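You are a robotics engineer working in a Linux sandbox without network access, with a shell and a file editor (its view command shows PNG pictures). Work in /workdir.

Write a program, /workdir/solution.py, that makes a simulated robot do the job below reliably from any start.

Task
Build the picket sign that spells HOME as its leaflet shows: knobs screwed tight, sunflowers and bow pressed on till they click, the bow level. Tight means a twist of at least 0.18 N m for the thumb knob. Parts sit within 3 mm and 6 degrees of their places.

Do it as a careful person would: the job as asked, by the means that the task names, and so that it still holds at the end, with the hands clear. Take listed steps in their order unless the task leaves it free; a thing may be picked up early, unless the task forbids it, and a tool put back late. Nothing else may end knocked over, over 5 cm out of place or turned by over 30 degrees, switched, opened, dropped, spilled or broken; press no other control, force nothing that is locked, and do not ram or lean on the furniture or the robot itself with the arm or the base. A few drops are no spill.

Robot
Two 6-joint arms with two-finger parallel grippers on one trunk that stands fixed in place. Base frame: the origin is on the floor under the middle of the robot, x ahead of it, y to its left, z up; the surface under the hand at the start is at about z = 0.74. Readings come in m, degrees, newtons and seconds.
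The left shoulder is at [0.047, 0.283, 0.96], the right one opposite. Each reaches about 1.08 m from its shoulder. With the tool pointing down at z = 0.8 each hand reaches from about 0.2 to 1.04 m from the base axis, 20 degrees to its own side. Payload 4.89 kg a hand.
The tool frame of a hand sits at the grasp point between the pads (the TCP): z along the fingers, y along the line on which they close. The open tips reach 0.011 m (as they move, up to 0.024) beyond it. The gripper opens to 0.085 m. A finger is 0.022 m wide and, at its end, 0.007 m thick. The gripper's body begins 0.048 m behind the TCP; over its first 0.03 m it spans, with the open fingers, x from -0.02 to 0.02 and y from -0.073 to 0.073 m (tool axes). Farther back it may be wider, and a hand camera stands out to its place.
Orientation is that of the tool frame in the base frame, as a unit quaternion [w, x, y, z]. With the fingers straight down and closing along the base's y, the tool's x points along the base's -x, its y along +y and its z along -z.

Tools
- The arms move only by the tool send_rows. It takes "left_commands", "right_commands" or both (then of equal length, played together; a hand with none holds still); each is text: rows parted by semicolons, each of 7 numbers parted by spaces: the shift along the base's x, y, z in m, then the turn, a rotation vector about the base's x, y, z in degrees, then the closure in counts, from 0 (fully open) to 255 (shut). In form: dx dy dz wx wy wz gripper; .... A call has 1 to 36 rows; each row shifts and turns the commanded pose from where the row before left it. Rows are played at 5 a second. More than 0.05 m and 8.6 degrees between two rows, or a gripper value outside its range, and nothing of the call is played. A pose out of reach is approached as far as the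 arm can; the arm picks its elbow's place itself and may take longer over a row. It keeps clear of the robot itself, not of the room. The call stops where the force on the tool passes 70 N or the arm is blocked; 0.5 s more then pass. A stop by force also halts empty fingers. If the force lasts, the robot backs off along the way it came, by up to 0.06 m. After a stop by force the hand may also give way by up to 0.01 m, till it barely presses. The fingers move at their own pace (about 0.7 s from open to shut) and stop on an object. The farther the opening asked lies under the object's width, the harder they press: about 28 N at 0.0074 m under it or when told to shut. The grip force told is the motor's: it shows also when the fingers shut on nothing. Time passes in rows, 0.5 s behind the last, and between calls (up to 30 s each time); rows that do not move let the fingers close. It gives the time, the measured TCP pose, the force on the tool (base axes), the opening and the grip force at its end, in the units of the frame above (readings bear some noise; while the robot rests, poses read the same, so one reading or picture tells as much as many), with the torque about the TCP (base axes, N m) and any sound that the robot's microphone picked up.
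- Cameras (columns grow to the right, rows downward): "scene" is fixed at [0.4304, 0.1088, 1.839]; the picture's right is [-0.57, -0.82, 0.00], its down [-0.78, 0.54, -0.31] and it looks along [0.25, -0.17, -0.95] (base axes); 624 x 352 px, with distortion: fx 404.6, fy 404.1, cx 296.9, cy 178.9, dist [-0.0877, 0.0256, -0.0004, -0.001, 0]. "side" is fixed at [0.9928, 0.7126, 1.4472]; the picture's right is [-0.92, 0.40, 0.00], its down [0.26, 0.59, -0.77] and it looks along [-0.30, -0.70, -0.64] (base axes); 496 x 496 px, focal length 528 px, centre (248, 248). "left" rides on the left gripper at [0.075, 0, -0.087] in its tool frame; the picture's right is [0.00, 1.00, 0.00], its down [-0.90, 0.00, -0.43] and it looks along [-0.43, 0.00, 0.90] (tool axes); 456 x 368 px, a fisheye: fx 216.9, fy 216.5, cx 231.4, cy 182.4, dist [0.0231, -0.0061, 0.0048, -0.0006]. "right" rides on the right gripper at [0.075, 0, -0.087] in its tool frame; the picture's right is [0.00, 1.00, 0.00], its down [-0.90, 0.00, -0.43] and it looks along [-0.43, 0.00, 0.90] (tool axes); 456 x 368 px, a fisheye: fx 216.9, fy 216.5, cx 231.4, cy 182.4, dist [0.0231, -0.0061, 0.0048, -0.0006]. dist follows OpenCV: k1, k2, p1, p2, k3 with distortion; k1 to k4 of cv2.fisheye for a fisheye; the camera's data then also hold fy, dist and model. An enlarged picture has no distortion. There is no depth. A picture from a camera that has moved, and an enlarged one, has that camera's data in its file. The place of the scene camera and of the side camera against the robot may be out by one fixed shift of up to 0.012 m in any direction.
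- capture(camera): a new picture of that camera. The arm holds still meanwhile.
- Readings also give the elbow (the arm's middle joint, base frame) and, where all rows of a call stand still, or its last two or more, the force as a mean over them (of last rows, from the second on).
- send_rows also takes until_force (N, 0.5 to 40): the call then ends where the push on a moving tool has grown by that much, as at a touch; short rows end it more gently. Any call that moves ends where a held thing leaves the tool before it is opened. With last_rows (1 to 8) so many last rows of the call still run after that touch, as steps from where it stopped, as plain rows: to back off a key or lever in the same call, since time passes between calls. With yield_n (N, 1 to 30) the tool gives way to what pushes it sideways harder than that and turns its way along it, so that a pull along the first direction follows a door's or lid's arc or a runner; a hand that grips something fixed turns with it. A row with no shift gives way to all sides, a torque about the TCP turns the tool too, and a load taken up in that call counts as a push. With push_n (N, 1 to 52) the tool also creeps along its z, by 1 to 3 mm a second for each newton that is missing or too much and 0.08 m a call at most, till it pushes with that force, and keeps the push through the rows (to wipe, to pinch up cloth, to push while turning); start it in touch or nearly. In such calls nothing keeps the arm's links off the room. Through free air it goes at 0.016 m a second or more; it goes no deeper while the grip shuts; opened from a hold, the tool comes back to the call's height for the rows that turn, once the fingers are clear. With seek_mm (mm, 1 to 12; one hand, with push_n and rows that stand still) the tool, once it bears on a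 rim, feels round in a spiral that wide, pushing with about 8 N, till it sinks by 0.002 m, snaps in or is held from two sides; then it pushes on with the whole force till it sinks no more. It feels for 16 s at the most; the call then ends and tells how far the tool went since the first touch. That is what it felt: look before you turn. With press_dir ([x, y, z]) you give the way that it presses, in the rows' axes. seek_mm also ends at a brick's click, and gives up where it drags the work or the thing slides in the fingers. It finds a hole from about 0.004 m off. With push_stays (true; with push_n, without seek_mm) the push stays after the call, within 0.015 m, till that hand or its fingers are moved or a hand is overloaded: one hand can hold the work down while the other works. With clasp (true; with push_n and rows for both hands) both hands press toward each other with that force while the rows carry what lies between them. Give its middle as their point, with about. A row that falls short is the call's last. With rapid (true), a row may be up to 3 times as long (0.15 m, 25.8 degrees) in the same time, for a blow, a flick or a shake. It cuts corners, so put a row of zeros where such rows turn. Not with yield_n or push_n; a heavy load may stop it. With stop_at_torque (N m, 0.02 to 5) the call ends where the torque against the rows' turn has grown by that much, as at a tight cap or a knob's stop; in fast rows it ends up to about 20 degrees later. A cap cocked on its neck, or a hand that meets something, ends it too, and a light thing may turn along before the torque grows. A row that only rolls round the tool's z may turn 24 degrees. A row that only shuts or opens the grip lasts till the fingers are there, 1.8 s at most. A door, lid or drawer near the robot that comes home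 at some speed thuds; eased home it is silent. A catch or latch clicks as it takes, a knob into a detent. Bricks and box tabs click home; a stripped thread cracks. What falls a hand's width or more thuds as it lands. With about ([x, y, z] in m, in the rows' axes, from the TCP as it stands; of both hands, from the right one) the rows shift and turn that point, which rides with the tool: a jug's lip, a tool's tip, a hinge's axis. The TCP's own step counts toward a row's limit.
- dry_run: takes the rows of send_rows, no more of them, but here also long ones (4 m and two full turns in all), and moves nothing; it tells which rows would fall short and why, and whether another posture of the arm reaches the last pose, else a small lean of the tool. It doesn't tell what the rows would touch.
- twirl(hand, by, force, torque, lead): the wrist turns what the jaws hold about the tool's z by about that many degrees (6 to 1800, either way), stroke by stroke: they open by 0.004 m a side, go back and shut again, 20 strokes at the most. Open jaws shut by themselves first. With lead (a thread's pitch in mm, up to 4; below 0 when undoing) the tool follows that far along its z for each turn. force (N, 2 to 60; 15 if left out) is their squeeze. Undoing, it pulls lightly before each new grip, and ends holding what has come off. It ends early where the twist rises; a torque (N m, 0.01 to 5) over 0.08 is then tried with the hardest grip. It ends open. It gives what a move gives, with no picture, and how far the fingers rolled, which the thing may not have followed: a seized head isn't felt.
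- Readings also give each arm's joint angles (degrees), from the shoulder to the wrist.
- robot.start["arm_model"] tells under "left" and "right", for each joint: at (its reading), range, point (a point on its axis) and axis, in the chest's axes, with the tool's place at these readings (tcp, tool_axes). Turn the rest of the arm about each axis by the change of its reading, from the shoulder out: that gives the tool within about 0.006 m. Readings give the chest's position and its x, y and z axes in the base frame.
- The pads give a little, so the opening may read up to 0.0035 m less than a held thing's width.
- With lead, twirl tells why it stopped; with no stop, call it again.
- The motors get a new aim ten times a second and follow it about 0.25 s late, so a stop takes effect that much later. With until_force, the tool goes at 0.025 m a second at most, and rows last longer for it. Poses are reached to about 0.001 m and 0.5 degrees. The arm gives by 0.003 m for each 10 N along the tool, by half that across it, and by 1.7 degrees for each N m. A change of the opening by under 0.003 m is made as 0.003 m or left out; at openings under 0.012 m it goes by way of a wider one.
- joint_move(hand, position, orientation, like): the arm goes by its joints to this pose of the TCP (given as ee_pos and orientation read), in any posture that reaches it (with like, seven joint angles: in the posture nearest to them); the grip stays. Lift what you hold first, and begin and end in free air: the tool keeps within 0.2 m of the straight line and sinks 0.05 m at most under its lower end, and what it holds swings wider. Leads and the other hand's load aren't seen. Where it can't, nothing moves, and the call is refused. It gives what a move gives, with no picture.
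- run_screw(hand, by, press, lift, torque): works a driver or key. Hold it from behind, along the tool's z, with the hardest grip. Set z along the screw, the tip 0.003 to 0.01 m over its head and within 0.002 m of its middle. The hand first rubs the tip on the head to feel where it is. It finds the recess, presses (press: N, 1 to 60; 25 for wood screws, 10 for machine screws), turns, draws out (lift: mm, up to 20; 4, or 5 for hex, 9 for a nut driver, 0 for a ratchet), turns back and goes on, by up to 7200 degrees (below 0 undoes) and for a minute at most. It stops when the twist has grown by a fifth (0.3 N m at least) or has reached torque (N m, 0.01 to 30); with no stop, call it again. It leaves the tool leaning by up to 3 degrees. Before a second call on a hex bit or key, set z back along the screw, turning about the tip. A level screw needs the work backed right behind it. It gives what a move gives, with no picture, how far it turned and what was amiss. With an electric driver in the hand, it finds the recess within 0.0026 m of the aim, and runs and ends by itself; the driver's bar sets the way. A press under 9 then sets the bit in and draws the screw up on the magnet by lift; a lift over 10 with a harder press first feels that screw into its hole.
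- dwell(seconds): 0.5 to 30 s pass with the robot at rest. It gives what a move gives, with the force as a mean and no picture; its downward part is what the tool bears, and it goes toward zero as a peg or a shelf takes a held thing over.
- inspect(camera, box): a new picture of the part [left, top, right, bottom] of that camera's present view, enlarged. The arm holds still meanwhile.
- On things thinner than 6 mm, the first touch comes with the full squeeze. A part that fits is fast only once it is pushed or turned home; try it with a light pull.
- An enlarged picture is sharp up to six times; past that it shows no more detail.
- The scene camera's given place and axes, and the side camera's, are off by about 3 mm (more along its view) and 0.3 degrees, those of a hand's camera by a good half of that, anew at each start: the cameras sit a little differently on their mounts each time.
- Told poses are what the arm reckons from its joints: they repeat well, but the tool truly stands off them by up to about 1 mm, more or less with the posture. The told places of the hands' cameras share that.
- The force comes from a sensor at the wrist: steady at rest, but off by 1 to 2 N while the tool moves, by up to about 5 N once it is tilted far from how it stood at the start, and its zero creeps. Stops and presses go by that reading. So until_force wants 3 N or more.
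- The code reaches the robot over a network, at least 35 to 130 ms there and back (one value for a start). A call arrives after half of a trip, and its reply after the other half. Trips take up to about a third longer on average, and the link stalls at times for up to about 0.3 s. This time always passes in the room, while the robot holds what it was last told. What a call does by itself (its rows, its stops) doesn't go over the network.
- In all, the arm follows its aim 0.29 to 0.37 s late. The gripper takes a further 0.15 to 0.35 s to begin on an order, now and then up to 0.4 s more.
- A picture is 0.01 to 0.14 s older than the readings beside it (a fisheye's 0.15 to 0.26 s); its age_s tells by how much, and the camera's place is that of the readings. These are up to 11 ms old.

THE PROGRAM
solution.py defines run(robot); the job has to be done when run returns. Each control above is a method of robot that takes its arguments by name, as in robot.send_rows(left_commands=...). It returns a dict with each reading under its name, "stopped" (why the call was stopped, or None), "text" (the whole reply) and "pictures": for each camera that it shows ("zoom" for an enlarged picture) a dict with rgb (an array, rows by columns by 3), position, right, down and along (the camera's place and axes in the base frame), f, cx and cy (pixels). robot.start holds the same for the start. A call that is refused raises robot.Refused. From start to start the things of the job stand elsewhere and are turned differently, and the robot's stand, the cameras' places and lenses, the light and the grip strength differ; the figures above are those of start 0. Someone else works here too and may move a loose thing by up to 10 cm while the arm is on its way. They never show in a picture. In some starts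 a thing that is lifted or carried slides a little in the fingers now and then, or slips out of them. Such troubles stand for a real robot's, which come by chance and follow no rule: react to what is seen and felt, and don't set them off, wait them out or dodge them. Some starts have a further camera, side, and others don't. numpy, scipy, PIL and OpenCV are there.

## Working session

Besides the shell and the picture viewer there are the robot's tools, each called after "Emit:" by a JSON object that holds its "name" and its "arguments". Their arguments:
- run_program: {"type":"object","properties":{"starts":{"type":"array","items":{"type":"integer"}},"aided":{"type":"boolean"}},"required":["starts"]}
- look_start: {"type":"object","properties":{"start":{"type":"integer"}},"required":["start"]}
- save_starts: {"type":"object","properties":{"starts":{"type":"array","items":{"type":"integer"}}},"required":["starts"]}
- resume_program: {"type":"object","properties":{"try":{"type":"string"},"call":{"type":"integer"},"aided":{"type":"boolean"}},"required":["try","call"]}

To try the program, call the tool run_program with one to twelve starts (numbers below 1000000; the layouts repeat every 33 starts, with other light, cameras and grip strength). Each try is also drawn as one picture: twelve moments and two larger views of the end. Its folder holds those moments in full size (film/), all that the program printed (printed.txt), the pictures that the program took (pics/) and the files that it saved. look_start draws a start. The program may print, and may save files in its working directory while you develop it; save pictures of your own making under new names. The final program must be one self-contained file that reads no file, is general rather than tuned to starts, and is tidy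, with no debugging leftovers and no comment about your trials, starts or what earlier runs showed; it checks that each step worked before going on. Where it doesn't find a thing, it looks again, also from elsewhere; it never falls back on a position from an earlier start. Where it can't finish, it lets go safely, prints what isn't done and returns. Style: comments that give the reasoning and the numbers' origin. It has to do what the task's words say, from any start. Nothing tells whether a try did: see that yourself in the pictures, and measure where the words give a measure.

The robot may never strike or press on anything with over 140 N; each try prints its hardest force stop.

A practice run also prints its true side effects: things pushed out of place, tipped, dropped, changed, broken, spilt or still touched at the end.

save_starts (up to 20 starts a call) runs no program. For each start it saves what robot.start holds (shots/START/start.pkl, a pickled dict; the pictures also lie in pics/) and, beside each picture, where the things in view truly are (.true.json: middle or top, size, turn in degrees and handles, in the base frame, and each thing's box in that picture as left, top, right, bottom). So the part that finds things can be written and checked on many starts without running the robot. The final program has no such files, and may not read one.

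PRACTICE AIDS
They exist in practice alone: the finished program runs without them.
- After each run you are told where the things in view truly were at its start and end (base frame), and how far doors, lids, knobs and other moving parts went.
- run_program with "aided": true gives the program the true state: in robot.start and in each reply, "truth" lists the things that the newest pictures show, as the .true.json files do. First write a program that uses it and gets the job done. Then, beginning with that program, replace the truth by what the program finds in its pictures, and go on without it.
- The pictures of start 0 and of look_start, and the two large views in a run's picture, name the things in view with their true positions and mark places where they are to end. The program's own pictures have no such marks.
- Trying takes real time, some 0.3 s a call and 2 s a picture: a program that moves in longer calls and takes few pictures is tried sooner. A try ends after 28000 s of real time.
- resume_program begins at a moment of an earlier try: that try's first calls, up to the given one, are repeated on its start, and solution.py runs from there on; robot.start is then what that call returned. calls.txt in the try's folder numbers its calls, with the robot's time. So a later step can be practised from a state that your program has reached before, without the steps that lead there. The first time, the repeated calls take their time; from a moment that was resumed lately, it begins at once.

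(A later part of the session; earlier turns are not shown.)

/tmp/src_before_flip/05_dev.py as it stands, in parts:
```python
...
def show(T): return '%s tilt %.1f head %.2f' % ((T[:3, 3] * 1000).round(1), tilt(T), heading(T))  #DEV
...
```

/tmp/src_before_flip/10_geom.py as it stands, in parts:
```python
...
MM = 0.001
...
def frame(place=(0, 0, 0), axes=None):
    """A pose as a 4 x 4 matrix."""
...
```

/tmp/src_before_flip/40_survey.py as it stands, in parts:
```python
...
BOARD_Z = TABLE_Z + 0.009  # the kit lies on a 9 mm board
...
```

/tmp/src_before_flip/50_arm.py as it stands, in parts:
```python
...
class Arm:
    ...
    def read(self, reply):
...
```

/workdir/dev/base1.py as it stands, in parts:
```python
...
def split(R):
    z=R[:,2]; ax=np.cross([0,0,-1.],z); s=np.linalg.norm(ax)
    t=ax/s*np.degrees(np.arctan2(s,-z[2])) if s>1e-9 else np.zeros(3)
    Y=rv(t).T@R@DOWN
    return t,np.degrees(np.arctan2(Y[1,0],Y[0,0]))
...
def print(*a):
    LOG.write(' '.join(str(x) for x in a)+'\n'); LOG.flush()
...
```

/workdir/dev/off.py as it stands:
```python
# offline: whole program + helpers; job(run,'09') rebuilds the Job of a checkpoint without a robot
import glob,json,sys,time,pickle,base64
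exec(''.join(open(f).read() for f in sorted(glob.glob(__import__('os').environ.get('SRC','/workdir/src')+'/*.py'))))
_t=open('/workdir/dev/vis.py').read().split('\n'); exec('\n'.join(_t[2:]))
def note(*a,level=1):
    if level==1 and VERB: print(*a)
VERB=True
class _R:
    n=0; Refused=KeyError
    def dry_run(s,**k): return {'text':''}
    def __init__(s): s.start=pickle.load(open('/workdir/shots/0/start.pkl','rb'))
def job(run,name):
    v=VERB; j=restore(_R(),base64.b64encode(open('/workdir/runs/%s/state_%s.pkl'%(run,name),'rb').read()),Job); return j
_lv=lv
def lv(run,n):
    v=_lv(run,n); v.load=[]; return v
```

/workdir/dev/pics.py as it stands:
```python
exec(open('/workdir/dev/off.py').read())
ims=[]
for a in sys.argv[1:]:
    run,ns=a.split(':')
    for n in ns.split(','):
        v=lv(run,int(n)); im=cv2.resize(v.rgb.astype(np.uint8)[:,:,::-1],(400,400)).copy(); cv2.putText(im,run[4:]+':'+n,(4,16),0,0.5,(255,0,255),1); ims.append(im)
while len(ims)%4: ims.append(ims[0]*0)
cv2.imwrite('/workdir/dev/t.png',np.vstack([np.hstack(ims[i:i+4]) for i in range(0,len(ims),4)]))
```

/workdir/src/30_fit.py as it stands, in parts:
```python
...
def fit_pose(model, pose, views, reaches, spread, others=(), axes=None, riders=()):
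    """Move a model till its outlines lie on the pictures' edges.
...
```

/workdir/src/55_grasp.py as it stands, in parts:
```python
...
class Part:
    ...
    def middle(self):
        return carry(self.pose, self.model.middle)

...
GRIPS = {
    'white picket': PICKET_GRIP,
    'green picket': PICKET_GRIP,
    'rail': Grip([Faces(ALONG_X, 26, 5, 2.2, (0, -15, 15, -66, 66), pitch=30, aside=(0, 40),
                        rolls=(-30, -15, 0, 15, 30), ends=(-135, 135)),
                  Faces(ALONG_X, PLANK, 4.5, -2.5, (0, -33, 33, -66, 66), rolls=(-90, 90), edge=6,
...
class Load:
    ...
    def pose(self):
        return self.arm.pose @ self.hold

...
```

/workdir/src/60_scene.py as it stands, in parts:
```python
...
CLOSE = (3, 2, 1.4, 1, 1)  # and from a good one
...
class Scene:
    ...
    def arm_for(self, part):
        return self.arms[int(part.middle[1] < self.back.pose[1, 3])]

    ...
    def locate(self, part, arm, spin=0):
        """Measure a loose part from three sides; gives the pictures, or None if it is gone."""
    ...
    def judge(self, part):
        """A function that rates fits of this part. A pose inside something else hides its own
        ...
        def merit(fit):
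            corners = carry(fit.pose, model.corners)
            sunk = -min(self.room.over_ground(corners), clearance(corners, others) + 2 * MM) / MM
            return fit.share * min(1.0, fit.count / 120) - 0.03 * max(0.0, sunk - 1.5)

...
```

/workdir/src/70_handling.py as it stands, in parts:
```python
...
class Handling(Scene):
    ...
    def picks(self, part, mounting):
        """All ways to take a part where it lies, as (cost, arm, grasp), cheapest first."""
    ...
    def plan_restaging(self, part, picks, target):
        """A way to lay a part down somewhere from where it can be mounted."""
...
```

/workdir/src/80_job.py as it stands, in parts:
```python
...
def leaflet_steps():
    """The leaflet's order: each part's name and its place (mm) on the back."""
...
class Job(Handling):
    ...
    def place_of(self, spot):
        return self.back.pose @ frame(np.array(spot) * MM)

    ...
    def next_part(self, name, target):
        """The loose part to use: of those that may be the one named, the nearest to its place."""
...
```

```bash
cd /workdir && grep -n "STEP 16" -A60 runs/046_start171/log.txt | cut -c1-220 | head -120
```

```text
549:STEP 16 M (0, -33.0, 9.0) t 2146.7
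550-    refind [(0.91, [0.0, 0.0], 60.0, 'plaque')]
551-      flat 0.93 [ 822.8 -224.1  748.8] tilt 0.0 head 62.37 free 0.93 [ 822.8 -224.1  748.7] tilt 0.2 head 62.40
552-      letters {'H': 0.74, 'M': 0.94, 'E': 0.23}
553-      flat 0.90 [ 822.8 -224.1  748.9] tilt 0.0 head -117.64 free 0.90 [ 822.8 -224.1  748.9] tilt 0.0 head -117.64
554-      shows 296 covered 0.99 share 0.94
555-      shows 297 covered 1.00 share 0.97
556-  located M [ 822.8 -224.1  748.9] tilt 0.0 head -117.64 share 0.90 views 295 
557-  plan direct right (180, 50, 0, 0, [0.0, 0.0, 0.0]) pitch -5 open 66 cost 3.2 goal [685.9 -46.7 772. ] tilt 0.0 head -0.77
558-      shows 298 covered 1.00 share 0.98
559-    refit [ 822.8 -224.2  748.9] tilt 0.1 head -117.66
560-      shows 299 covered 0.99 share 0.96
561-    refit [ 822.8 -224.2  748.9] tilt 0.2 head -117.68
562-    gripped 0.05 33.8 hold [ 0.5 -0.6 27.7] tilt 175.4 head -0.16
563-    in hand 300 shift [ 0.32 -0.03 -0.27] turn [-0.04 -0.03  0.03] share 0.97 w 0.05
564-    TEST DROP
565-    DROPPED at [646.7 -46.3 824.2] tilt 0.2 head -0.80 2194.8
566-    refind [(0.68, [75.0, 12.0], 0.0, 'plaque')]
567-      beside 0.49 0.45
568-      flat 0.49 [699.7 -32.8 781.9] tilt 0.0 head -4.26 free 0.73 [699.2 -35.8 779.9] tilt 19.4 head -4.06
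569-      beside 0.49 0.45
570-      flat 0.49 [699.6 -32.8 795.9] tilt 180.0 head -4.26 free 0.73 [699.6 -31.2 793.1] tilt 160.6 head -4.06
571-      shows 302 covered 1.00 share 0.79
572-      shows 303 covered 1.00 share 0.80
573-  located plaque [699.6 -31.2 793.1] tilt 160.6 head -4.06 share 0.73 views 301 
574-  NO PLAN
575-    refind [(0.69, [8.0, 2.0], 0.0, 'plaque')]
576-      beside 0.48 0.36
577-      flat 0.48 [708.7 -33.6 768.1] tilt 0.0 head 86.26 free 0.81 [699.5 -35.8 779.9] tilt 19.3 head -4.00
578-      beside 0.45 0.39
579-      flat 0.45 [699.9 -31.9 798.1] tilt 180.0 head -4.04 free 0.81 [699.9 -31.2 793.1] tilt 160.7 head -3.99
580-      shows 305 covered 1.00 share 0.77
581-      shows 306 covered 1.00 share 0.92
582-  located plaque [699.9 -31.2 793.1] tilt 160.7 head -3.99 share 0.81 views 304 
583-  NO PLAN
584-    refind [(0.86, [5.0, -1.0], 130.0, 'plaque')]
585-      beside 0.49 0.37
586-      flat 0.49 [ 888.8 -424.   745.5] tilt 0.1 head 135.66 free 0.86 [ 887.4 -423.9  746.8] tilt 10.3 head 134.27
587-      letters {'H': 0.41, 'M': 0.25, 'E': 0.9}
588-      beside 0.45 0.44
589-      flat 0.45 [ 889.2 -423.7  746.6] tilt 0.5 head 135.37 free 0.84 [ 887.2 -424.   747.3] tilt 10.8 head 134.06
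590-      shows 308 covered 0.99 share 0.88
591-      shows 309 covered 1.00 share 0.95
592-  located E [ 887.2 -424.   747.3] tilt 10.8 head 134.06 share 0.85 views 307 
593-    refind [(0.72, [6.0, -4.0], 0.0, 'plaque')]
594-      beside 0.47 0.37
595-      flat 0.47 [699.5 -32.6 781.9] tilt 0.0 head -3.69 free 0.88 [699.5 -35.8 779.5] tilt 19.5 head -4.24
596-      beside 0.46 0.37
597-      flat 0.47 [699.5 -32.6 795.9] tilt 180.0 head -3.70 free 0.88 [700.  -31.1 792.7] tilt 160.5 head -4.24
598-      shows 311 covered 1.00 share 0.90
599-      shows 312 covered 1.00 share 0.97
600-  located plaque [700.  -31.1 792.7] tilt 160.5 head -4.24 share 0.88 views 310 
601-  NO PLAN
602-    refind [(0.66, [11.0, -1.0], 0.0, 'plaque')]
603-      beside 0.50 0.36
604-      flat 0.50 [699.5 -32.4 782.7] tilt 0.1 head -4.01 free 0.77 [699.2 -35.6 780.6] tilt 19.4 head -4.24
605-      beside 0.50 0.36
606-      flat 0.50 [699.5 -32.4 796.7] tilt 180.0 head -4.03 free 0.77 [699.6 -31.  793.8] tilt 160.7 head -4.26
607-      shows 314 covered 1.00 share 0.78
608-      shows 315 covered 1.00 share 0.90
609-  located plaque [699.6 -31.  793.8] tilt 160.7 head -4.26 share 0.77 views 313 
```

```bash
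cd /workdir && python3 dev/pics.py 046_start171:301,302,303,305 046_start170:117,118,119,121
```

```text
(no output)
```

View /workdir/dev/t.png

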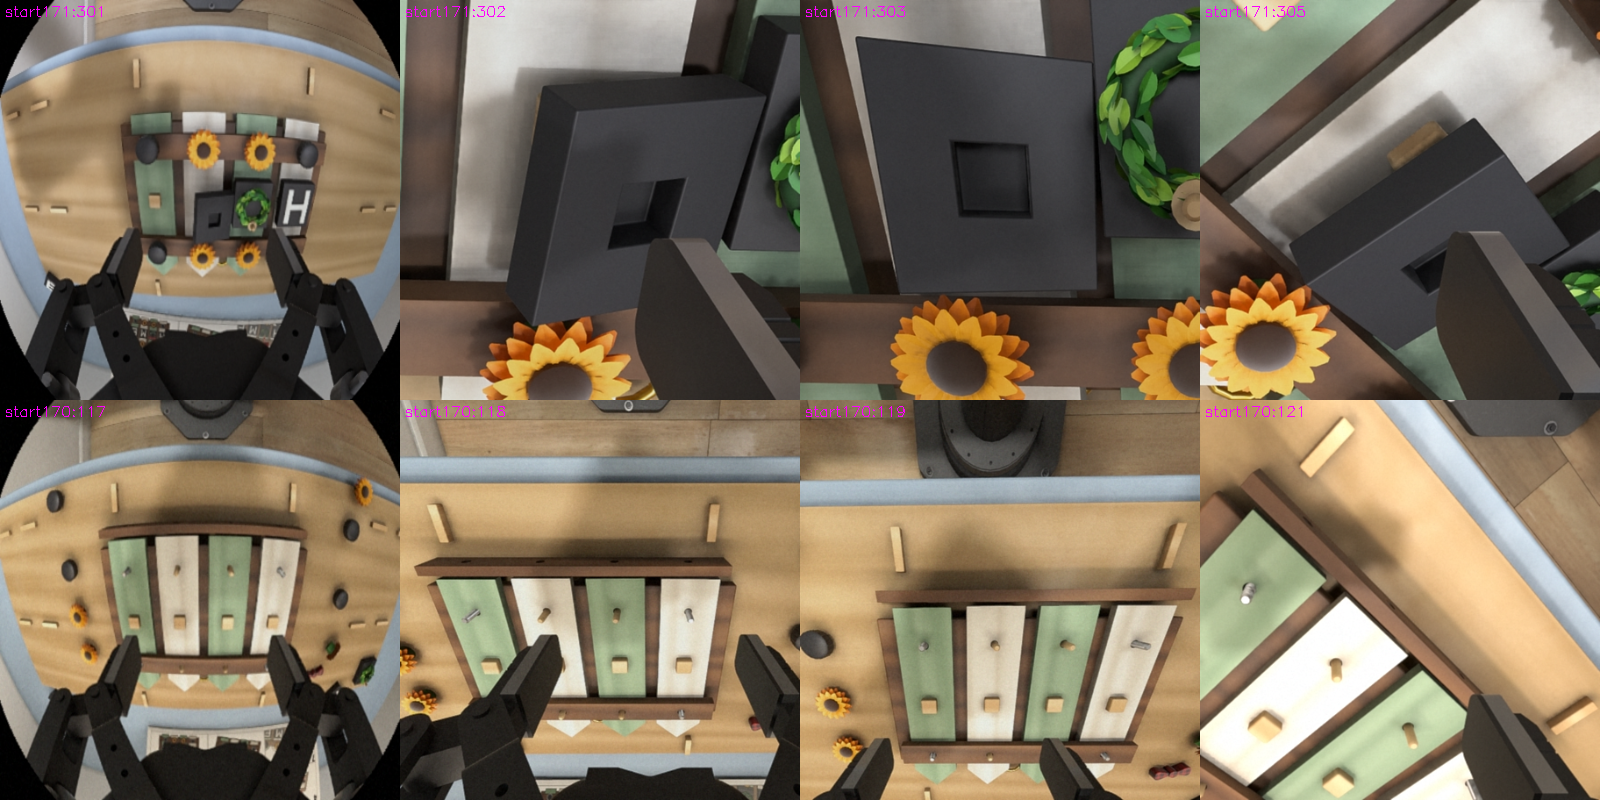

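```bash
cd /workdir && cp -r src /tmp/src_ctx_start && grep -n "STEP 5" -A75 runs/046_start170/log.txt | grep -v shows | cut -c1-260 | head -70; cat > /tmp/t10.py <<'E'
exec(open('/workdir/dev/off.py').read())
def tell(p): return p.grasp and (p.arm.side, p.grasp.name, p.grasp.pitch, round(float(p.cost), 1), round(p.opening*1000), show(p.goal))
def go(state,run,n,at,pick=None):
    j=job(*state); name,spot=leaflet_steps()[int(state[1])]; part=j.next_part(name,j.place_of(spot))
    if pick: part=min([p for p in j.loose if p.kind==part.kind],key=lambda p:np.linalg.norm(p.middle[:2]-pick))
    if at: part.pose=frame(at+[BOARD_Z])
    vs=[lv(run,k) for k in (n,n+1,n+2)]
    arm=j.arm_for(part); j.overlook=lambda *a: vs[0]; j.travel=lambda *a: 0; it=iter(vs[1:]); arm.picture=lambda *a: next(it)
    j.locate(part,arm)
    return j,part,j.place_of(spot)
if __name__=='__main__':
  j,part,target=go(('046_start171','16'),'046_start171',301,[.6467,-.0463],[.8228,-.2241])
  g=GRIPS['plaque']
  base=list(g.faces)
  for ends in ((),(-20,20),(-20,20,-28,28)):
    g.faces=[f._replace(ends=ends) for f in base]
    t=time.time(); print(ends,tell(j.plan_restaging(part,j.picks(part,False),target)),time.time()-t)
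E
python3 /tmp/t10.py
```

```text
179:STEP 5 rail (-62.0, 0, 9.0) t 490.3
180-    refind [(0.87, [-2.0, 1.0], 2.0, 'rail')]
181-      beside 0.40 0.41
182-      flat 0.40 [447.3 -15.2 757.5] tilt 0.2 head 0.05 free 0.41 [447.2 -15.2 757.5] tilt 0.5 head 0.03
183-      flat 0.40 [447.3 -15.2 757.5] tilt 0.2 head 0.05 free 0.40 [447.1 -15.2 757.5] tilt 1.5 head 0.03
186-  located rail [447.3 -15.2 757.5] tilt 0.2 head 0.05 share 0.41 views 102 
187-  plan direct left (270, 26, 0, 0, [-0.0, -0.0, 0.0]) pitch 0 open 42 cost 1.3 goal [525.  -15.6 772. ] tilt 0.0 head 0.14
189-    refit [447.3 -15.1 757.2] tilt 0.2 head 0.07
191-    refit [447.2 -15.  757.1] tilt 0.2 head 0.08
192-    gripped 0.026 26.3 hold [-0.6 -0.2 25.9] tilt 179.9 head 89.75
193-    in hand 107 shift [ 0.31  0.02 -0.14] turn [ 0.    0.13 -0.09] share 0.41 w 0.026
194-    DROPPED at [484.  -15.7 833.1] tilt 0.4 head 0.17 533.9
195-    refind [(0.82, [-35.0, -0.0], -2.0, 'rail')]
196-      beside 0.38 0.38
197-      flat 0.38 [448.9 -15.7 757.2] tilt 0.1 head -0.04 free 0.38 [448.9 -15.7 757.2] tilt 0.5 head -0.05
198-      flat 0.38 [448.9 -15.7 757.2] tilt 0.1 head -0.04 free 0.37 [448.7 -15.7 757.2] tilt 1.8 head -0.06
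201-  located rail [448.9 -15.7 757.2] tilt 0.1 head -0.04 share 0.38 views 108 
202-  plan direct right (90, 26, 0, 0, [-0.0, -0.0, 0.0]) pitch 0 open 42 cost 1.3 goal [525.  -15.6 772. ] tilt 0.0 head 0.14
204-    refit [448.9 -15.6 757.4] tilt 0.2 head -0.08
206-    refit [448.8 -15.5 757.5] tilt 0.3 head -0.10
207-    gripped 0.026 25.8 hold [ 0.8  0.1 25.2] tilt 179.8 head -90.06
208-    in hand 113 shift [-0.14  0.03 -0.08] turn [ 0.01  0.1  -0.03] share 0.55 w 0.026
209-    sign [114] [0.39 0.24 0.25] turn -0.25 share 0.70 492
210-    in hand 115 shift [-0.02  0.01 -0.1 ] turn [0.01 0.22 0.01] share 0.76 w 0.026
211-    host 116 [-0.39  0.16 -0.  ] share 0.68 56 
212-    TEST DROP
213-    DROPPED at [525.7 -14.2 801.6] tilt 0.3 head -0.08 580.0
214-    refind []
215-    EDGE? bar 0.30 ['0.69 [480.1 -17.7 763. ] tilt 81.7 head -171.95', '0.64 [480.  -16.5 762.3] tilt 81.1 head -0.16']
218-  located rail [480.1 -17.7 763. ] tilt 81.7 head -171.95 share 0.35 views 117 NOT THERE
219-  MISS 1
220-    refind [(0.49, [-2.0, -0.0], -2.0, 'rail')]
221-      beside 0.23 0.32
222-      flat 0.23 [476.7 -16.9 763.4] tilt 0.0 head -0.34 free 0.23 [475.6 -13.9 767.4] tilt 2.4 head -0.75
223-      flat 0.23 [476.7 -16.9 763.4] tilt 0.0 head -0.34 free 0.25 [474.4 -13.3 768.7] tilt 8.8 head -1.05
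224-    EDGE? bar 0.30 ['1.12 [481.9  -3.5 761.8] tilt 79.2 head 178.87', '0.85 [482.   -1.5 762. ] tilt 78.5 head 0.03']
227-  located rail [481.9  -3.5 761.8] tilt 79.2 head 178.87 share 0.52 views 120 
228-  plan RESTAGE left (270, 9.0, -90, 135, [0.0, 0.0, 0.0]) pitch 10 open 25 cost 15.0 goal [448.8 -16.3 767.6] tilt 55.0 head -178.00
230-    refit [481.5  -5.  765.4] tilt 78.3 head -170.03
232-    refit [481.8  -7.5 762.7] tilt 78.4 head -177.46
233-    gripped 0.0 16.1 hold [132.4   4.9  52.8] tilt 89.9 head -1.13
234-    WRONG WIDTH
235-    refind [(0.47, [-11.0, -6.0], -2.0, 'rail')]
236-      beside 0.21 0.31
237-      flat 0.21 [477.8 -17.  765.8] tilt 0.1 head 0.03 free 0.22 [477.7 -16.8 766. ] tilt 0.7 head -0.14
238-      flat 0.21 [477.8 -17.  765.8] tilt 0.1 head 0.03 free 0.22 [477.7 -16.9 765.9] tilt 0.9 head -0.11
239-    EDGE? bar 0.30 ['0.79 [476.6 -65.8 762.3] tilt 75.4 head 173.05', '0.79 [477.2  -4.6 767.2] tilt 75.9 head 179.98']
242-  located rail [476.6 -65.8 762.3] tilt 75.4 head 173.05 share 0.42 views 125 
243-  plan RESTAGE right (270, 9.0, -90, -135, [0.0, 0.0, 0.0]) pitch 0 open 25 cost 14.1 goal [448.8 -16.3 767.6] tilt 55.0 head -178.00
245-    refit [475.9 -64.5 766.5] tilt 75.9 head 178.02
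247-    MOVED
248-    refind [(0.59, [-3.0, 49.0], -2.0, 'rail')]
249-      beside 0.17 0.30
250-      flat 0.30 [471.8 -17.9 765.9] tilt 0.0 head -1.47 free 0.18 [478.6 -16.4 763.9] tilt 0.8 head 0.37
251-      flat 0.30 [471.8 -17.9 765.9] tilt 0.0 head -1.47 free 0.18 [478.  -16.5 765.3] tilt 2.4 head 0.31
252-    EDGE? bar 0.37 ['0.92 [478.6 -17.6 760.2] tilt 77.8 head -0.30', '0.61 [479.3 -16.4 756.8] tilt 78.2 head 7.75']
    refind [(0.68, [74.0, 12.0], 0.0, 'plaque')]
      beside 0.49 0.45
      flat 0.49 [699.66 -32.77 781.92] tilt 0.04 head -4.27 free 0.73 [699.24 -35.82 779.88] tilt 19.40 head -4.06
      beside 0.49 0.45
      flat 0.49 [699.65 -32.77 795.92] tilt 179.96 head -4.25 free 0.73 [699.63 -31.19 793.09] tilt 160.60 head -4.06
      shows 302 covered 1.00 share 0.79
      shows 303 covered 1.00 share 0.80
  located plaque [699.63 -31.19 793.09] tilt 160.60 head -4.06 share 0.73 views 301 
() None 32.959601402282715
(-20, 20) None 45.48464345932007
(-20, 20, -28, 28) ('right', (270, 56, 0, -28, [-0.0, 0.7, -1.9]), -120, 41.3, 72, '[ 673.48 -223.59  773.  ] tilt 75.00 head -0.77') 61.28307890892029
```

```bash
cd /workdir && grep -n "STEP 5" -A200 runs/046_start170/log.txt | grep -v "shows\|flat \|beside" | cut -c1-200 | sed -n 44,110p; cat src/30_fit.py | sed -n 95,256p
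```

```text
258-    refit [478.9 -18.2 758.6] tilt 77.8 head 5.97
260-    MOVED
261-    refind [(0.51, [-8.0, 1.0], -2.0, 'rail')]
265-    EDGE? bar 0.30 ['0.77 [476.5  -8.6 768.7] tilt 79.7 head 162.62', '0.76 [475.6 -11.2 774.3] tilt 78.5 head -1.19']
268-  located rail [476.5  -8.6 768.7] tilt 79.7 head 162.62 share 0.43 views 135 
269-  plan RESTAGE left (270, 9.0, -90, 0, [0.0, 0.0, 0.0]) pitch -10 open 25 cost 11.8 goal [848.3 434.3 750.6] tilt 55.0 head 179.89
271-    refit [475.6  -6.8 774.3] tilt 80.0 head -179.93
273-    MOVED
274-    refind [(0.51, [-3.0, -6.0], -2.0, 'rail')]
278-    EDGE? bar 0.32 ['0.92 [479.  -16.8 759.4] tilt 75.0 head -176.69', '0.82 [477.1  -7.1 766.8] tilt 78.2 head 171.17']
281-  located rail [479.  -16.8 759.4] tilt 75.0 head -176.69 share 0.47 views 140 
282-  plan RESTAGE right (270, 9.0, -90, 66, [1.9, -0.0, 0.5]) pitch 20 open 25 cost 17.3 goal [448.8 -16.3 767.6] tilt 55.0 head -178.00
284-    refit [478.4 -16.4 762.5] tilt 75.9 head 178.29
285-    BLOCKED 0.004539663284506337 True
286-    refind [(0.6, [-5.0, 1.0], -2.0, 'rail')]
290-    EDGE? bar 0.55 ['0.92 [478.6 -16.1 760.2] tilt 77.9 head -1.51', '0.82 [477.9 -14.4 765. ] tilt 73.6 head 178.08']
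293-  located rail [478.6 -16.1 760.2] tilt 77.9 head -1.51 share 0.46 views 144 
294-  plan RESTAGE right (270, 9.0, 90, 66, [-2.0, -0.0, 0.4]) pitch -20 open 25 cost 17.2 goal [448.8 -16.3 767.6] tilt 55.0 head 2.00
296-    refit [479.1  -9.9 758.3] tilt 77.9 head -9.31
297-    BLOCKED 0.007846925044510051 True
298-    refind [(0.49, [-5.0, -3.0], -2.0, 'rail')]
302-    EDGE? bar 0.32 ['0.66 [477. -16. 759.] tilt 90.6 head -158.91', '0.57 [486.3 -16.5 758.3] tilt 89.5 head -124.41']
305-  located rail [477. -16. 759.] tilt 90.6 head -158.91 share 0.37 views 148 NOT THERE
306-  MISS 2
307-  stock back []
308-  stock rail [(0.5, [479.0, -16.0], -2.0)]
309-  stock white picket []
310-  stock green picket []
311-  stock plaque [(0.87, [825.0, -294.0], 30.0), (0.86, [773.0, 296.0], 50.0), (0.8, [819.0, -406.0], 30.0), (0.74, [719.0, 370.0], 0.0)]
312-  stock sunflower [(0.92, [591.0, -226.0], 0.0), (0.92, [655.0, -226.0], 0.0), (0.81, [649.0, 228.0], 0.0), (0.72, [429.0, 220.0], 0.0)]
313-  stock bow [(0.47, [699.0, 206.0], 20.0)]
314-  stock knob [(0.82, [471.0, 208.0], 0.0), (0.79, [527.0, -226.0], 0.0), (0.79, [565.0, 212.0], 0.0), (0.77, [437.0, -236.0], 0.0)]
315-    refind [(0.54, [-3.0, 1.0], -2.0, 'rail')]
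319-    EDGE? bar 0.33 ['0.50 [476.6 -15.  750.5] tilt 70.0 head 178.82', '0.50 [476.6 -14.8 750.5] tilt 69.9 head -1.19']
322-  located rail [476.6 -15.  750.5] tilt 70.0 head 178.82 share 0.38 views 157 NOT THERE
323-  MISS 3
324-    refind [(0.61, [-2.0, -0.0], -2.0, 'rail')]
328-    EDGE? bar 0.30 ['0.82 [476.  -15.5 762. ] tilt 83.7 head -2.74', '0.81 [476.  -15.5 762. ] tilt 83.8 head 177.29']
331-  located rail [476.  -15.5 762. ] tilt 83.7 head -2.74 share 0.37 views 160 
332-  plan RESTAGE right (90, 9.0, -90, 0, [-4.0, -0.0, 0.4]) pitch 20 open 25 cost 16.2 goal [448.8 -16.3 767.6] tilt 55.0 head 2.00
334-    refit [476.  -15.4 761.7] tilt 86.2 head -6.03
335-    BLOCKED 0.0060181625268656775 True
336-    refind [(0.52, [-3.0, -0.0], -2.0, 'rail')]
340-    EDGE? bar 0.30 ['0.90 [478.4 -16.8 763.5] tilt 75.3 head 176.99', '0.80 [478.7 -17.  764.7] tilt 72.1 head -1.39']
343-  located rail [478.4 -16.8 763.5] tilt 75.3 head 176.99 share 0.39 views 164 
344-  plan RESTAGE right (270, 9.0, -90, -66, [0.0, 0.0, 0.0]) pitch 10 open 25 cost 15.4 goal [448.8 -16.3 767.6] tilt 55.0 head -178.00
346-    refit [478.5 -15.4 763.6] tilt 74.8 head 177.74
347-    BLOCKED 0.004186387857561251 True
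348-    refind [(0.51, [-6.0, 3.0], -2.0, 'rail')]
352-    EDGE? bar 0.31 ['0.62 [481.9 -18.9 762.8] tilt 59.2 head 177.57', '0.48 [487.  -15.3 761.4] tilt 68.7 head -1.80']
355-  located rail [481.9 -18.9 762.8] tilt 59.2 head 177.57 share 0.39 views 168 
356-  plan RESTAGE right (270, 9.0, -90, 0, [0.0, 0.0, 0.0]) pitch 10 open 25 cost 13.7 goal [448.8 -16.3 767.6] tilt 55.0 head -178.00
358-    refit [480.9 -22.3 761.9] tilt 63.6 head 178.00
360-    refit [481.7 -20.4 762.4] tilt 59.8 head 177.72
361-    gripped 0.0096 25.5 hold [-0.7  0.9 28.5] tilt 94.0 head 24.01
362-    in hand 173 shift [-0.16 -0.73 -0.01] turn [-0.17 -0.02 -0.3 ] share 0.71 w 0.0096
363-    in hand 174 shift [ 0.    0.1  -1.17] turn [-0.11  0.29 -0.08] share 0.63 w 0.0092
364-TRACE Traceback (most recent call last):
365-  File "solution.py", line 2551, in run
366-    job.build()
367-    ~~~~~~~~~^^
368-  File "solution.py", line 2526, in build
369-    self.do_step(name, spot)
370-    ~~~~~~~~~~~~^^^^^^^^^^^^
371-  File "solution.py", line 2490, in do_step
372-    raise Unfinished(f"the {name} didn't go on")
373-<run_path>.Unfinished: the rail didn't go on
    return points, sense * sides[side][:, ::-1] * [1, -1] / lengths[side, None]


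def contour(view, layer, pose, others):
    """Visible points of a layer's outline, with their normals."""
    points, normals = [], []
    for shape in layer.shapes:
        if isinstance(shape, Solid):
            world = carry(pose, shape.corners)
            hull = cv2.convexHull(view.project(world).astype(np.float32), returnPoints=False)
            on, normal = along_loop(view, world[hull[:, 0]], 4)
            siblings = [(other, pose) for other in layer.shapes if other is not shape]
            free = ~view.blocked(on, siblings, 9, 0.2 * MM)
            on, normal = on[free], normal[free]
        else:
            on, normal = along_loop(view, carry(pose, shape), 4)
        points.append(on)
        normals.append(normal)
    points, normals = np.vstack(points), np.vstack(normals)
    seen = view.inside(view.project(points), 4) & (view.local(points)[:, 2] > 0.02)
    seen &= ~view.blocked(points, view.gripper, 9 if layer.shade is None else 0.995)
    seen &= ~view.blocked(points, others)
    seen &= ~view.blocked(points, [(solid, pose) for solid in layer.hidden_by], 0.995, 0)
    return points[seen], normals[seen]


def belonging(colours, inner, outer):
    """For each colour, the chance that it is the part's and not the surroundings', judged by
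    histograms of the colours just inside and just outside the present outline."""
    cells = np.minimum(np.sqrt(np.maximum(colours, 0)) * 1.5, 23).astype(int) @ [576, 24, 1]
    counts = []
    for chosen in (cells[:, inner], cells[:, outer]):
        count = np.bincount(chosen.ravel(), minlength=24 ** 3).reshape(24, 24, 24) / chosen.size
        counts.append(gaussian_filter(count, 0.6).ravel()[cells] + 1e-6)
    return counts[0] / (counts[0] + counts[1])


def find_edges(view, layer, points, normals, reach):
    """Search along each normal, up to reach metres, for the layer's edge.

    Returns the edges' offsets in metres and a weight that is 0 where there is no edge.
    """
    scale = view.focal[0] / view.local(points)[:, 2]
    step = max(1.0, float(np.median(scale)) * reach / 10)
    span = int(np.ceil(max(2.0, np.median(scale) * reach / step)))
    offsets = np.arange(-span - 5, span + 6)
    pixels = view.project(points)[:, None] + normals[:, None] * (offsets * step)[:, None]
    colours = view.colours(pixels, 0.6 * step)
    change = (colours[:, 2:] - colours[:, :-2]) / 2
    floor = 25 + (colours[:, 2:] + colours[:, :-2]).mean(2) / 2
    if layer.shade is None:
        strength = np.linalg.norm(change, axis=2) / np.sqrt(floor * 150)
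        own = belonging(colours, offsets < -0.3 * span - 1, offsets > 0.3 * span + 1)
        sums = np.cumsum(own, 1) / 4
        drop = 2 * sums[:, 4:-5] - sums[:, :-9] - sums[:, 9:] - own[:, 5:-4] / 4 + own[:, 9:] / 4
        fitting = np.clip(drop[:, :2 * span + 1], 0.03, 1)
    else:
        strength = np.maximum(0, -change @ layer.shade) / np.sqrt(floor * 150)
        fitting = 1.0
    before, here, after = (strength[:, 3 + i:4 + i + 2 * span] for i in range(3))
    nearness = np.exp(-0.5 * (offsets[5:-5] / span) ** 2)
    merit = np.sqrt(np.minimum(here, 0.25)) * fitting * nearness
    merit *= (here >= before) & (here > after) & (here > 0.012)
    rows, best = np.arange(len(points)), merit.argmax(1)
    low, top, high = before[rows, best], here[rows, best], after[rows, best]
    between = 0.5 * (high - low) / np.maximum(2 * top - low - high, 1e-6)
    found = (best - span + np.clip(between, -0.5, 0.5)) * step / scale
    return found, np.minimum(merit[rows, best] / nearness[best] / 0.2, 1) * (merit[rows, best] > 0)


def edge_equations(view, model, pose, reach, others):
    """Per outline point: its place, the direction in which a shift of it is seen, the shift
    that would bring it on the edge, and that edge's weight."""
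    found = [(np.zeros((0, 3)), np.zeros((0, 3)), np.zeros(0), np.zeros(0))]
    for layer in model.layers:
        if not layer.reach[0] <= reach <= layer.reach[1]:
            continue
        points, normals = contour(view, layer, pose, others)
        if len(points) < 4:
            continue
        offsets, weights = find_edges(view, layer, points, normals, reach)
        local = view.local(points)
        slant = -(normals * local[:, :2]).sum(1) / local[:, 2]
        directions = np.c_[normals, slant] @ view.camera[:3, :3].T
        found.append((points, directions, offsets, weights * layer.weight))
    return [np.concatenate(column) for column in zip(*found)]


def robust(offsets, weights, reach):
    """Cauchy weights over the variance of one edge point (0.4 mm, as neighbours err alike)."""
    return weights / (1 + (offsets / (0.25 * reach)) ** 2) / max(0.4 * MM, 0.25 * reach) ** 2


class Fit:
    """A fitted pose; share is the part of the visible outline that lies on an edge."""

    def __init__(self, pose, share, count):
        self.pose, self.share, self.count = pose, share, count


def fit_pose(model, pose, views, reaches, spread, others=(), axes=None, riders=()):
    """Move a model till its outlines lie on the pictures' edges.

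    reaches are the search widths of the rounds, in mm. spread says how far the pose may be
    expected to lie from this first guess: mm along, then degrees about, the given axes (the
    guess's own by default). others are bodies that may hide it; riders are further (model, pose,
    others) that move along with it.
    """
    anchor, members = pose, [(model, pose, others), *riders]
    axes = np.kron(np.eye(2), anchor[:3, :3] if axes is None else axes)
    sigma = np.r_[np.array(spread[:3]) * MM, np.radians(spread[3:])]
    prior = axes @ np.diag(sigma ** -2) @ axes.T
    for reach in np.array(reaches) * MM:
        motion = pose @ inverse(anchor)
        parts = [edge_equations(view, shape, motion @ start, reach, hiding)
                 for view in views for shape, start, hiding in members]
        points, directions, offsets, weights = (np.concatenate(c) for c in zip(*parts))
        if len(points) < 8:  # a close-up may show only the details of a later round
            fit = Fit(pose, 0.0, 0)
            continue
        rows = np.c_[directions, np.cross(points - pose[:3, 3], directions)]
        away = np.r_[pose[:3, 3] - anchor[:3, 3],
                     np.radians(rotvec(pose[:3, :3] @ anchor[:3, :3].T))]
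        step = np.zeros(6)
        for width in (2, 1, 1, 1):
            weighted = rows.T * robust(offsets - rows @ step, weights, reach * width)
            step = np.linalg.solve(weighted @ rows + prior, weighted @ offsets - prior @ away)
        pose = frame(pose[:3, 3] + step[:3], rot(np.degrees(step[3:])) @ pose[:3, :3])
        close = np.exp(-0.5 * ((offsets - rows @ step) / (0.45 * reach)) ** 2)
        fit = Fit(pose, float(np.mean(close * np.minimum(2 * weights, 1))), len(points))
    return fit


def fit_mount(model, pose, views, height):
    """How the camera truly sits in the tool frame, from views of one thing with the hand turned.

    The told place errs by up to 3 mm and 0.3 degrees. That error turns with the hand while the
    thing stays, so both can be solved for together. Only its upright part hardly shows that way;
    the thing's known height settles it. Returns the mount and the thing's pose.
    """
    told, error = inverse(views[0].tool) @ views[0].camera, np.zeros(6)
    prior = np.diag(np.r_[1, 1, 0.1 * MM, 1, 1, 1, [3 * MM] * 3, [0.004] * 3] ** -2)
    for reach in np.array([6, 5, 4, 3, 2, 2, 1.5, 1, 1, 1]) * MM:
        parts = []
        for view in views:
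            points, directions, offsets, weights = edge_equations(view, model, pose, reach, ())
            seen = directions @ view.camera[:3, :3]
            rows = np.c_[directions, np.cross(points - pose[:3, 3], directions),
                         -seen, -np.cross(view.local(points), seen)]
            parts.append((rows, offsets, weights))
        rows, offsets, weights = (np.concatenate(c) for c in zip(*parts))
        step = np.zeros(12)
        for width in (2, 1, 1, 1):
            weighted = rows.T * robust(offsets - rows @ step, weights, reach * width) / 10
            away = np.r_[0, 0, pose[2, 3] - height, 0, 0, 0, error]
            step = np.linalg.solve(weighted @ rows + prior, weighted @ offsets - prior @ away)
        pose = frame(pose[:3, 3] + step[:3], rot(np.degrees(step[3:6])) @ pose[:3, :3])
        error += step[6:]
        mount = told @ frame(error[:3], rot(np.degrees(error[3:])))
        for view in views:
            view.camera = view.tool @ mount
    return mount, pose
```

```bash
cd /workdir && grep -n "class Volume" -A48 src/40_survey.py; cat dev/edges.py
```

```text
192:class Volume:
193-    """The space round a part, in cells that the pictures vote on: from 1 where they show the
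194-    part's colours to -1 where they don't. A colour that a known part explains counts for little."""
195-
196-    CELL = 0.004
197-    PLACES = np.array([29, 29, 17])  # for the part's middle: 56 mm to each side and 64 mm up
198-
199-    def __init__(self, views, part, known):
200-        self.inner, colours = part.model.inner, FOOTPRINTS[part.kind][0][:2]
201-        self.pad = np.ceil(np.minimum(part.model.radius, [1, 1, 0.044]) / self.CELL).astype(int)
202-        self.low = np.r_[part.middle[:2] - 0.056, BOARD_Z] - self.pad * self.CELL
203-        shape = self.PLACES + 2 * self.pad
204-        points = self.low + np.indices(shape).reshape(3, -1).T * self.CELL
205-        twins = [other.bodies[0] for other in known if FOOTPRINTS[other.kind][0][0] == colours[0]]
206-        votes = np.zeros(len(points))
207-        for view in views:
208-            classes, pixels = colour_classes(view.paint), view.project(points)
209-            seen = view.inside(pixels) & ~view.blocked(points, view.gripper)
210-            columns, rows = np.round(pixels * seen[:, None]).astype(int).T
211-            own = np.any([classes[name] for name in colours], 0)[rows, columns]
212-            votes += seen * np.where(own, 1 - 0.8 * view.blocked(points, twins, 9), -1) / len(views)
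213-        votes[views[0].blocked(points, [other.bodies[0] for other in known])] = -0.3
214-        votes[points[:, 2] < TABLE_Z] = -1
215-        self.votes = gaussian_filter(votes.reshape(shape), 0.7)
216-
217-    def score(self, pose):
218-        cells = np.round((carry(pose, self.inner) - self.low) / self.CELL).astype(int)
219-        return self.votes[tuple(np.clip(cells, 0, np.array(self.votes.shape) - 1).T)].mean()
220-
221-    def best_place(self, model, axes):
222-        """The pose with these axes in which the part gathers the most votes."""
223-        cells = np.round((self.inner[:150] - model.middle) @ axes.T / self.CELL)
224-        total = sum(self.votes[tuple(map(slice, cell, cell + self.PLACES))]
225-                    for cell in np.clip(cells.astype(int), -self.pad, self.pad) + self.pad)
226-        middle = self.low + (np.unravel_index(total.argmax(), total.shape) + self.pad) * self.CELL
227-        return frame(middle, axes) @ frame(-model.middle)
228-
229-
230-def disc(radius):
231-    return ring(radius, 0)[:, :2] / MM
232-
233-
234-# kind: colour classes, footprints in mm, turns to try and the least score. A sunflower on its side
235-# shows little more than its green stalk; it scores over 0.5, the brass hanger under 0.4.
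236-FOOTPRINTS = {
237-    'back': (['brown'], [oblong(-85, 85, -145, 145)], range(-90, 90, 5), 0.45),
238-    'rail': (['brown'], [RAIL_OUTLINE], range(-90, 90, 4), 0.45),
239-    'white picket': (['white'], [PICKET_OUTLINE], range(0, 360, 5), 0.5),
240-    'green picket': (['green', 'leaf'], [PICKET_OUTLINE], range(0, 360, 5), 0.5),
# rerun every low-share locate of a large part, to see what the on-edge search makes of it
exec(open('/workdir/dev/off.py').read())
import re,os
OUT=[]
def note(*a,level=1):
    if level==1 and any(k in str(a[0]) for k in ('EDGE','refind')): OUT.append(a)
runs=sorted(sum((glob.glob('/workdir/runs/%s*'%r) for r in sys.argv[1].split(',')),[]))
for r in runs:
    run=os.path.basename(r)
    for k,c in zip(*[iter(re.split(r'^STEP (\d+) ',open(r+'/log.txt').read(),flags=re.M)[1:])]*2):
        k=int(k); ms=list(re.finditer(r'located (.*?) \[(.*?)\] tilt (\S+) head (\S+) share (\S+) views (\d+)',c))
        for i,m in enumerate(ms[:4]):
            nm=m.group(1)
            if nm in TUMBLING or float(m.group(5))>=0.52 or not os.path.exists(r+'/state_%02d.pkl'%k): continue
            j=job(run,'%02d'%k); name,spot=leaflet_steps()[k]; p=np.array(m.group(2).split(),float)*MM
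            kind='plaque' if nm in PLAQUES or nm=='plaque' else nm
            first=np.array(ms[0].group(2).split(),float)*MM
            d=[x for x in ms[:i+1] if x.group(1)==nm][0]; first=np.array(d.group(2).split(),float)*MM
            part=min((q for q in j.loose if q.kind==kind),key=lambda q:np.linalg.norm(q.pose[:3,3]-first))
            part.name=nm; part.pose=frame(np.r_[p[:2],BOARD_Z],rot_z(float(m.group(4)))); n=int(m.group(6))
            try: vs=[lv(run,n+t) for t in range(3)]
            except IndexError: continue
            arm=j.arm_for(part); j.overlook=lambda *a: vs[0]; j.travel=lambda *a: 0; it=iter(vs[1:]); arm.picture=lambda *a: next(it)
            OUT.clear(); ok=j.locate(part,arm)
            nxt=c[m.end():ms[i+1].start() if i+1<len(ms) else None]
            what='ok' if 'in hand' in nxt else ','.join(sorted(set(re.findall('BLOCKED|WRONG WIDTH|MOVED|NO PLAN|MISS',nxt))))
            e=[o for o in OUT if 'EDGE' in o[0]]; rf=OUT[0][1]
            print(run,k,n,nm,'score',rf[0][0] if rf else None,'share',m.group(5),'tilt',m.group(3),'then',what,'|',e and (e[0][0].split()[-1],[(x.split()[0],x.split('tilt')[1].split()[0]) for x in e[0][1][:1]]),'FLIP' if tilt(part.pose)>40 else '','' if ok else 'gone',flush=True)
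```

```bash
cd /workdir && cat > /tmp/t11.py <<'E'
exec(open('/tmp/t10.py').read().split("if __name__")[0])
VERB=False
for n,at in ((117,[.5257,-.0142]),(120,[.480,-.0177]),(125,[.4818,-.0075]),(135,[.479,-.018]),(144,[.478,-.016]),(148,[.479,-.010]),(157,[.479,-.016]),(164,[.476,-.015])):
    j,part,target=go(('046_start170','05'),'046_start170',n,at)
    views=[lv('046_start170',k) for k in (n,n+1,n+2)]
    others=j.others(part); merit=j.judge(part)
    t=time.time()
    fits=[fit_pose(part.model, part.pose@frame((0,s*MM,0)), views, CLOSE, (3,3,3,3,6,3), others) for s in range(-60,61,5)]
    print(n,show(part.pose),'%.1fs'%(time.time()-t))
    print('   ',' '.join('%.0f:%.2f'%(f.pose[1,3]*1000,merit(f)) for f in fits))
E
python3 /tmp/t11.py
```

```text
117 [480.23 -16.65 761.57] tilt 81.76 head 1.86 2.7s
    -74:0.28 -73:0.23 -71:0.26 -64:0.26 -58:0.23 -48:0.26 -47:0.26 -41:0.25 -40:0.27 -33:0.26 -24:0.28 -20:0.35 -15:0.25 -13:0.30 -8:0.27 -5:0.29 4:0.28 6:0.29 12:0.30 16:0.30 17:0.30 25:0.26 31:0.27 40:0.16 43:0.27
120 [482.94 -15.58 763.33] tilt 72.47 head -0.40 2.5s
    -76:0.51 -71:0.31 -65:0.34 -60:0.52 -54:0.49 -49:0.46 -47:0.40 -43:0.40 -39:0.44 -30:0.38 -28:0.43 -25:0.45 -16:0.52 -12:0.47 -7:0.47 -2:0.46 7:0.45 11:0.47 16:0.70 16:0.64 21:0.59 29:0.50 37:0.51 38:0.50 42:0.50
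125 [478.41 -15.02 760.68] tilt 75.18 head 177.92 2.4s
    45:0.39 39:0.42 37:0.46 33:0.43 28:0.42 23:0.39 16:0.39 12:0.39 6:0.41 1:0.40 -2:0.40 -11:0.40 -14:0.40 -19:0.40 -28:0.42 -31:0.44 -34:0.43 -37:0.41 -41:0.37 -48:0.37 -51:0.37 -55:0.37 -61:0.37 -67:0.36 -72:0.35
135 [476.33 -22.49 769.08] tilt 78.37 head 162.56 2.7s
    37:0.46 31:0.43 22:0.47 17:0.45 13:0.44 12:0.49 7:0.48 -2:0.43 -3:0.42 -7:0.42 -12:0.40 -18:0.33 -23:0.39 -28:0.36 -38:0.44 -38:0.34 -42:0.32 -51:0.30 -60:0.26 -63:0.38 -66:0.38 -72:0.33 -77:0.35 -78:0.34 -80:0.33
144 [478.57 -15.8  760.19] tilt 77.89 head -1.92 2.2s
    -76:0.31 -70:0.36 -67:0.19 -62:0.23 -50:0.30 -48:0.32 -44:0.32 -41:0.33 -33:0.29 -29:0.42 -27:0.26 -20:0.37 -15:0.14 -8:0.45 -6:0.44 -2:0.44 6:0.26 9:0.27 15:0.30 19:0.36 22:0.31 30:0.23 37:0.43 40:0.26 42:0.24
148 [475.81 -15.34 761.22] tilt 90.37 head 72.25 2.4s
    46:0.27 41:0.26 34:0.19 30:0.17 24:0.11 18:0.36 12:0.35 8:0.35 3:0.34 1:0.24 -4:0.26 -16:0.45 -16:0.43 -19:0.36 -27:0.30 -31:0.36 -37:0.24 -42:0.37 -46:0.38 -48:0.38 -56:0.35 -62:0.36 -63:0.36 -71:0.33 -75:0.36
157 [476.56 -14.8  750.55] tilt 69.95 head 178.80 2.2s
    45:0.14 40:0.15 35:0.13 30:0.13 26:0.11 20:0.13 15:0.15 10:0.15 5:0.17 1:0.17 -3:0.17 -11:0.17 -14:0.19 -19:0.20 -25:0.18 -30:0.17 -34:0.16 -40:0.14 -46:0.14 -48:0.14 -54:0.09 -58:0.10 -63:0.13 -66:0.13 -74:0.08
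164 [478.22 -14.88 764.33] tilt 75.30 head -1.18 2.2s
    -76:0.35 -72:0.47 -65:0.49 -63:0.34 -61:0.42 -55:0.39 -47:0.40 -40:0.41 -35:0.39 -32:0.39 -26:0.39 -21:0.38 -13:0.37 -10:0.39 -6:0.39 0:0.39 4:0.38 6:0.37 7:0.42 17:0.35 18:0.37 22:0.41 29:0.41 37:0.40 42:0.40
```

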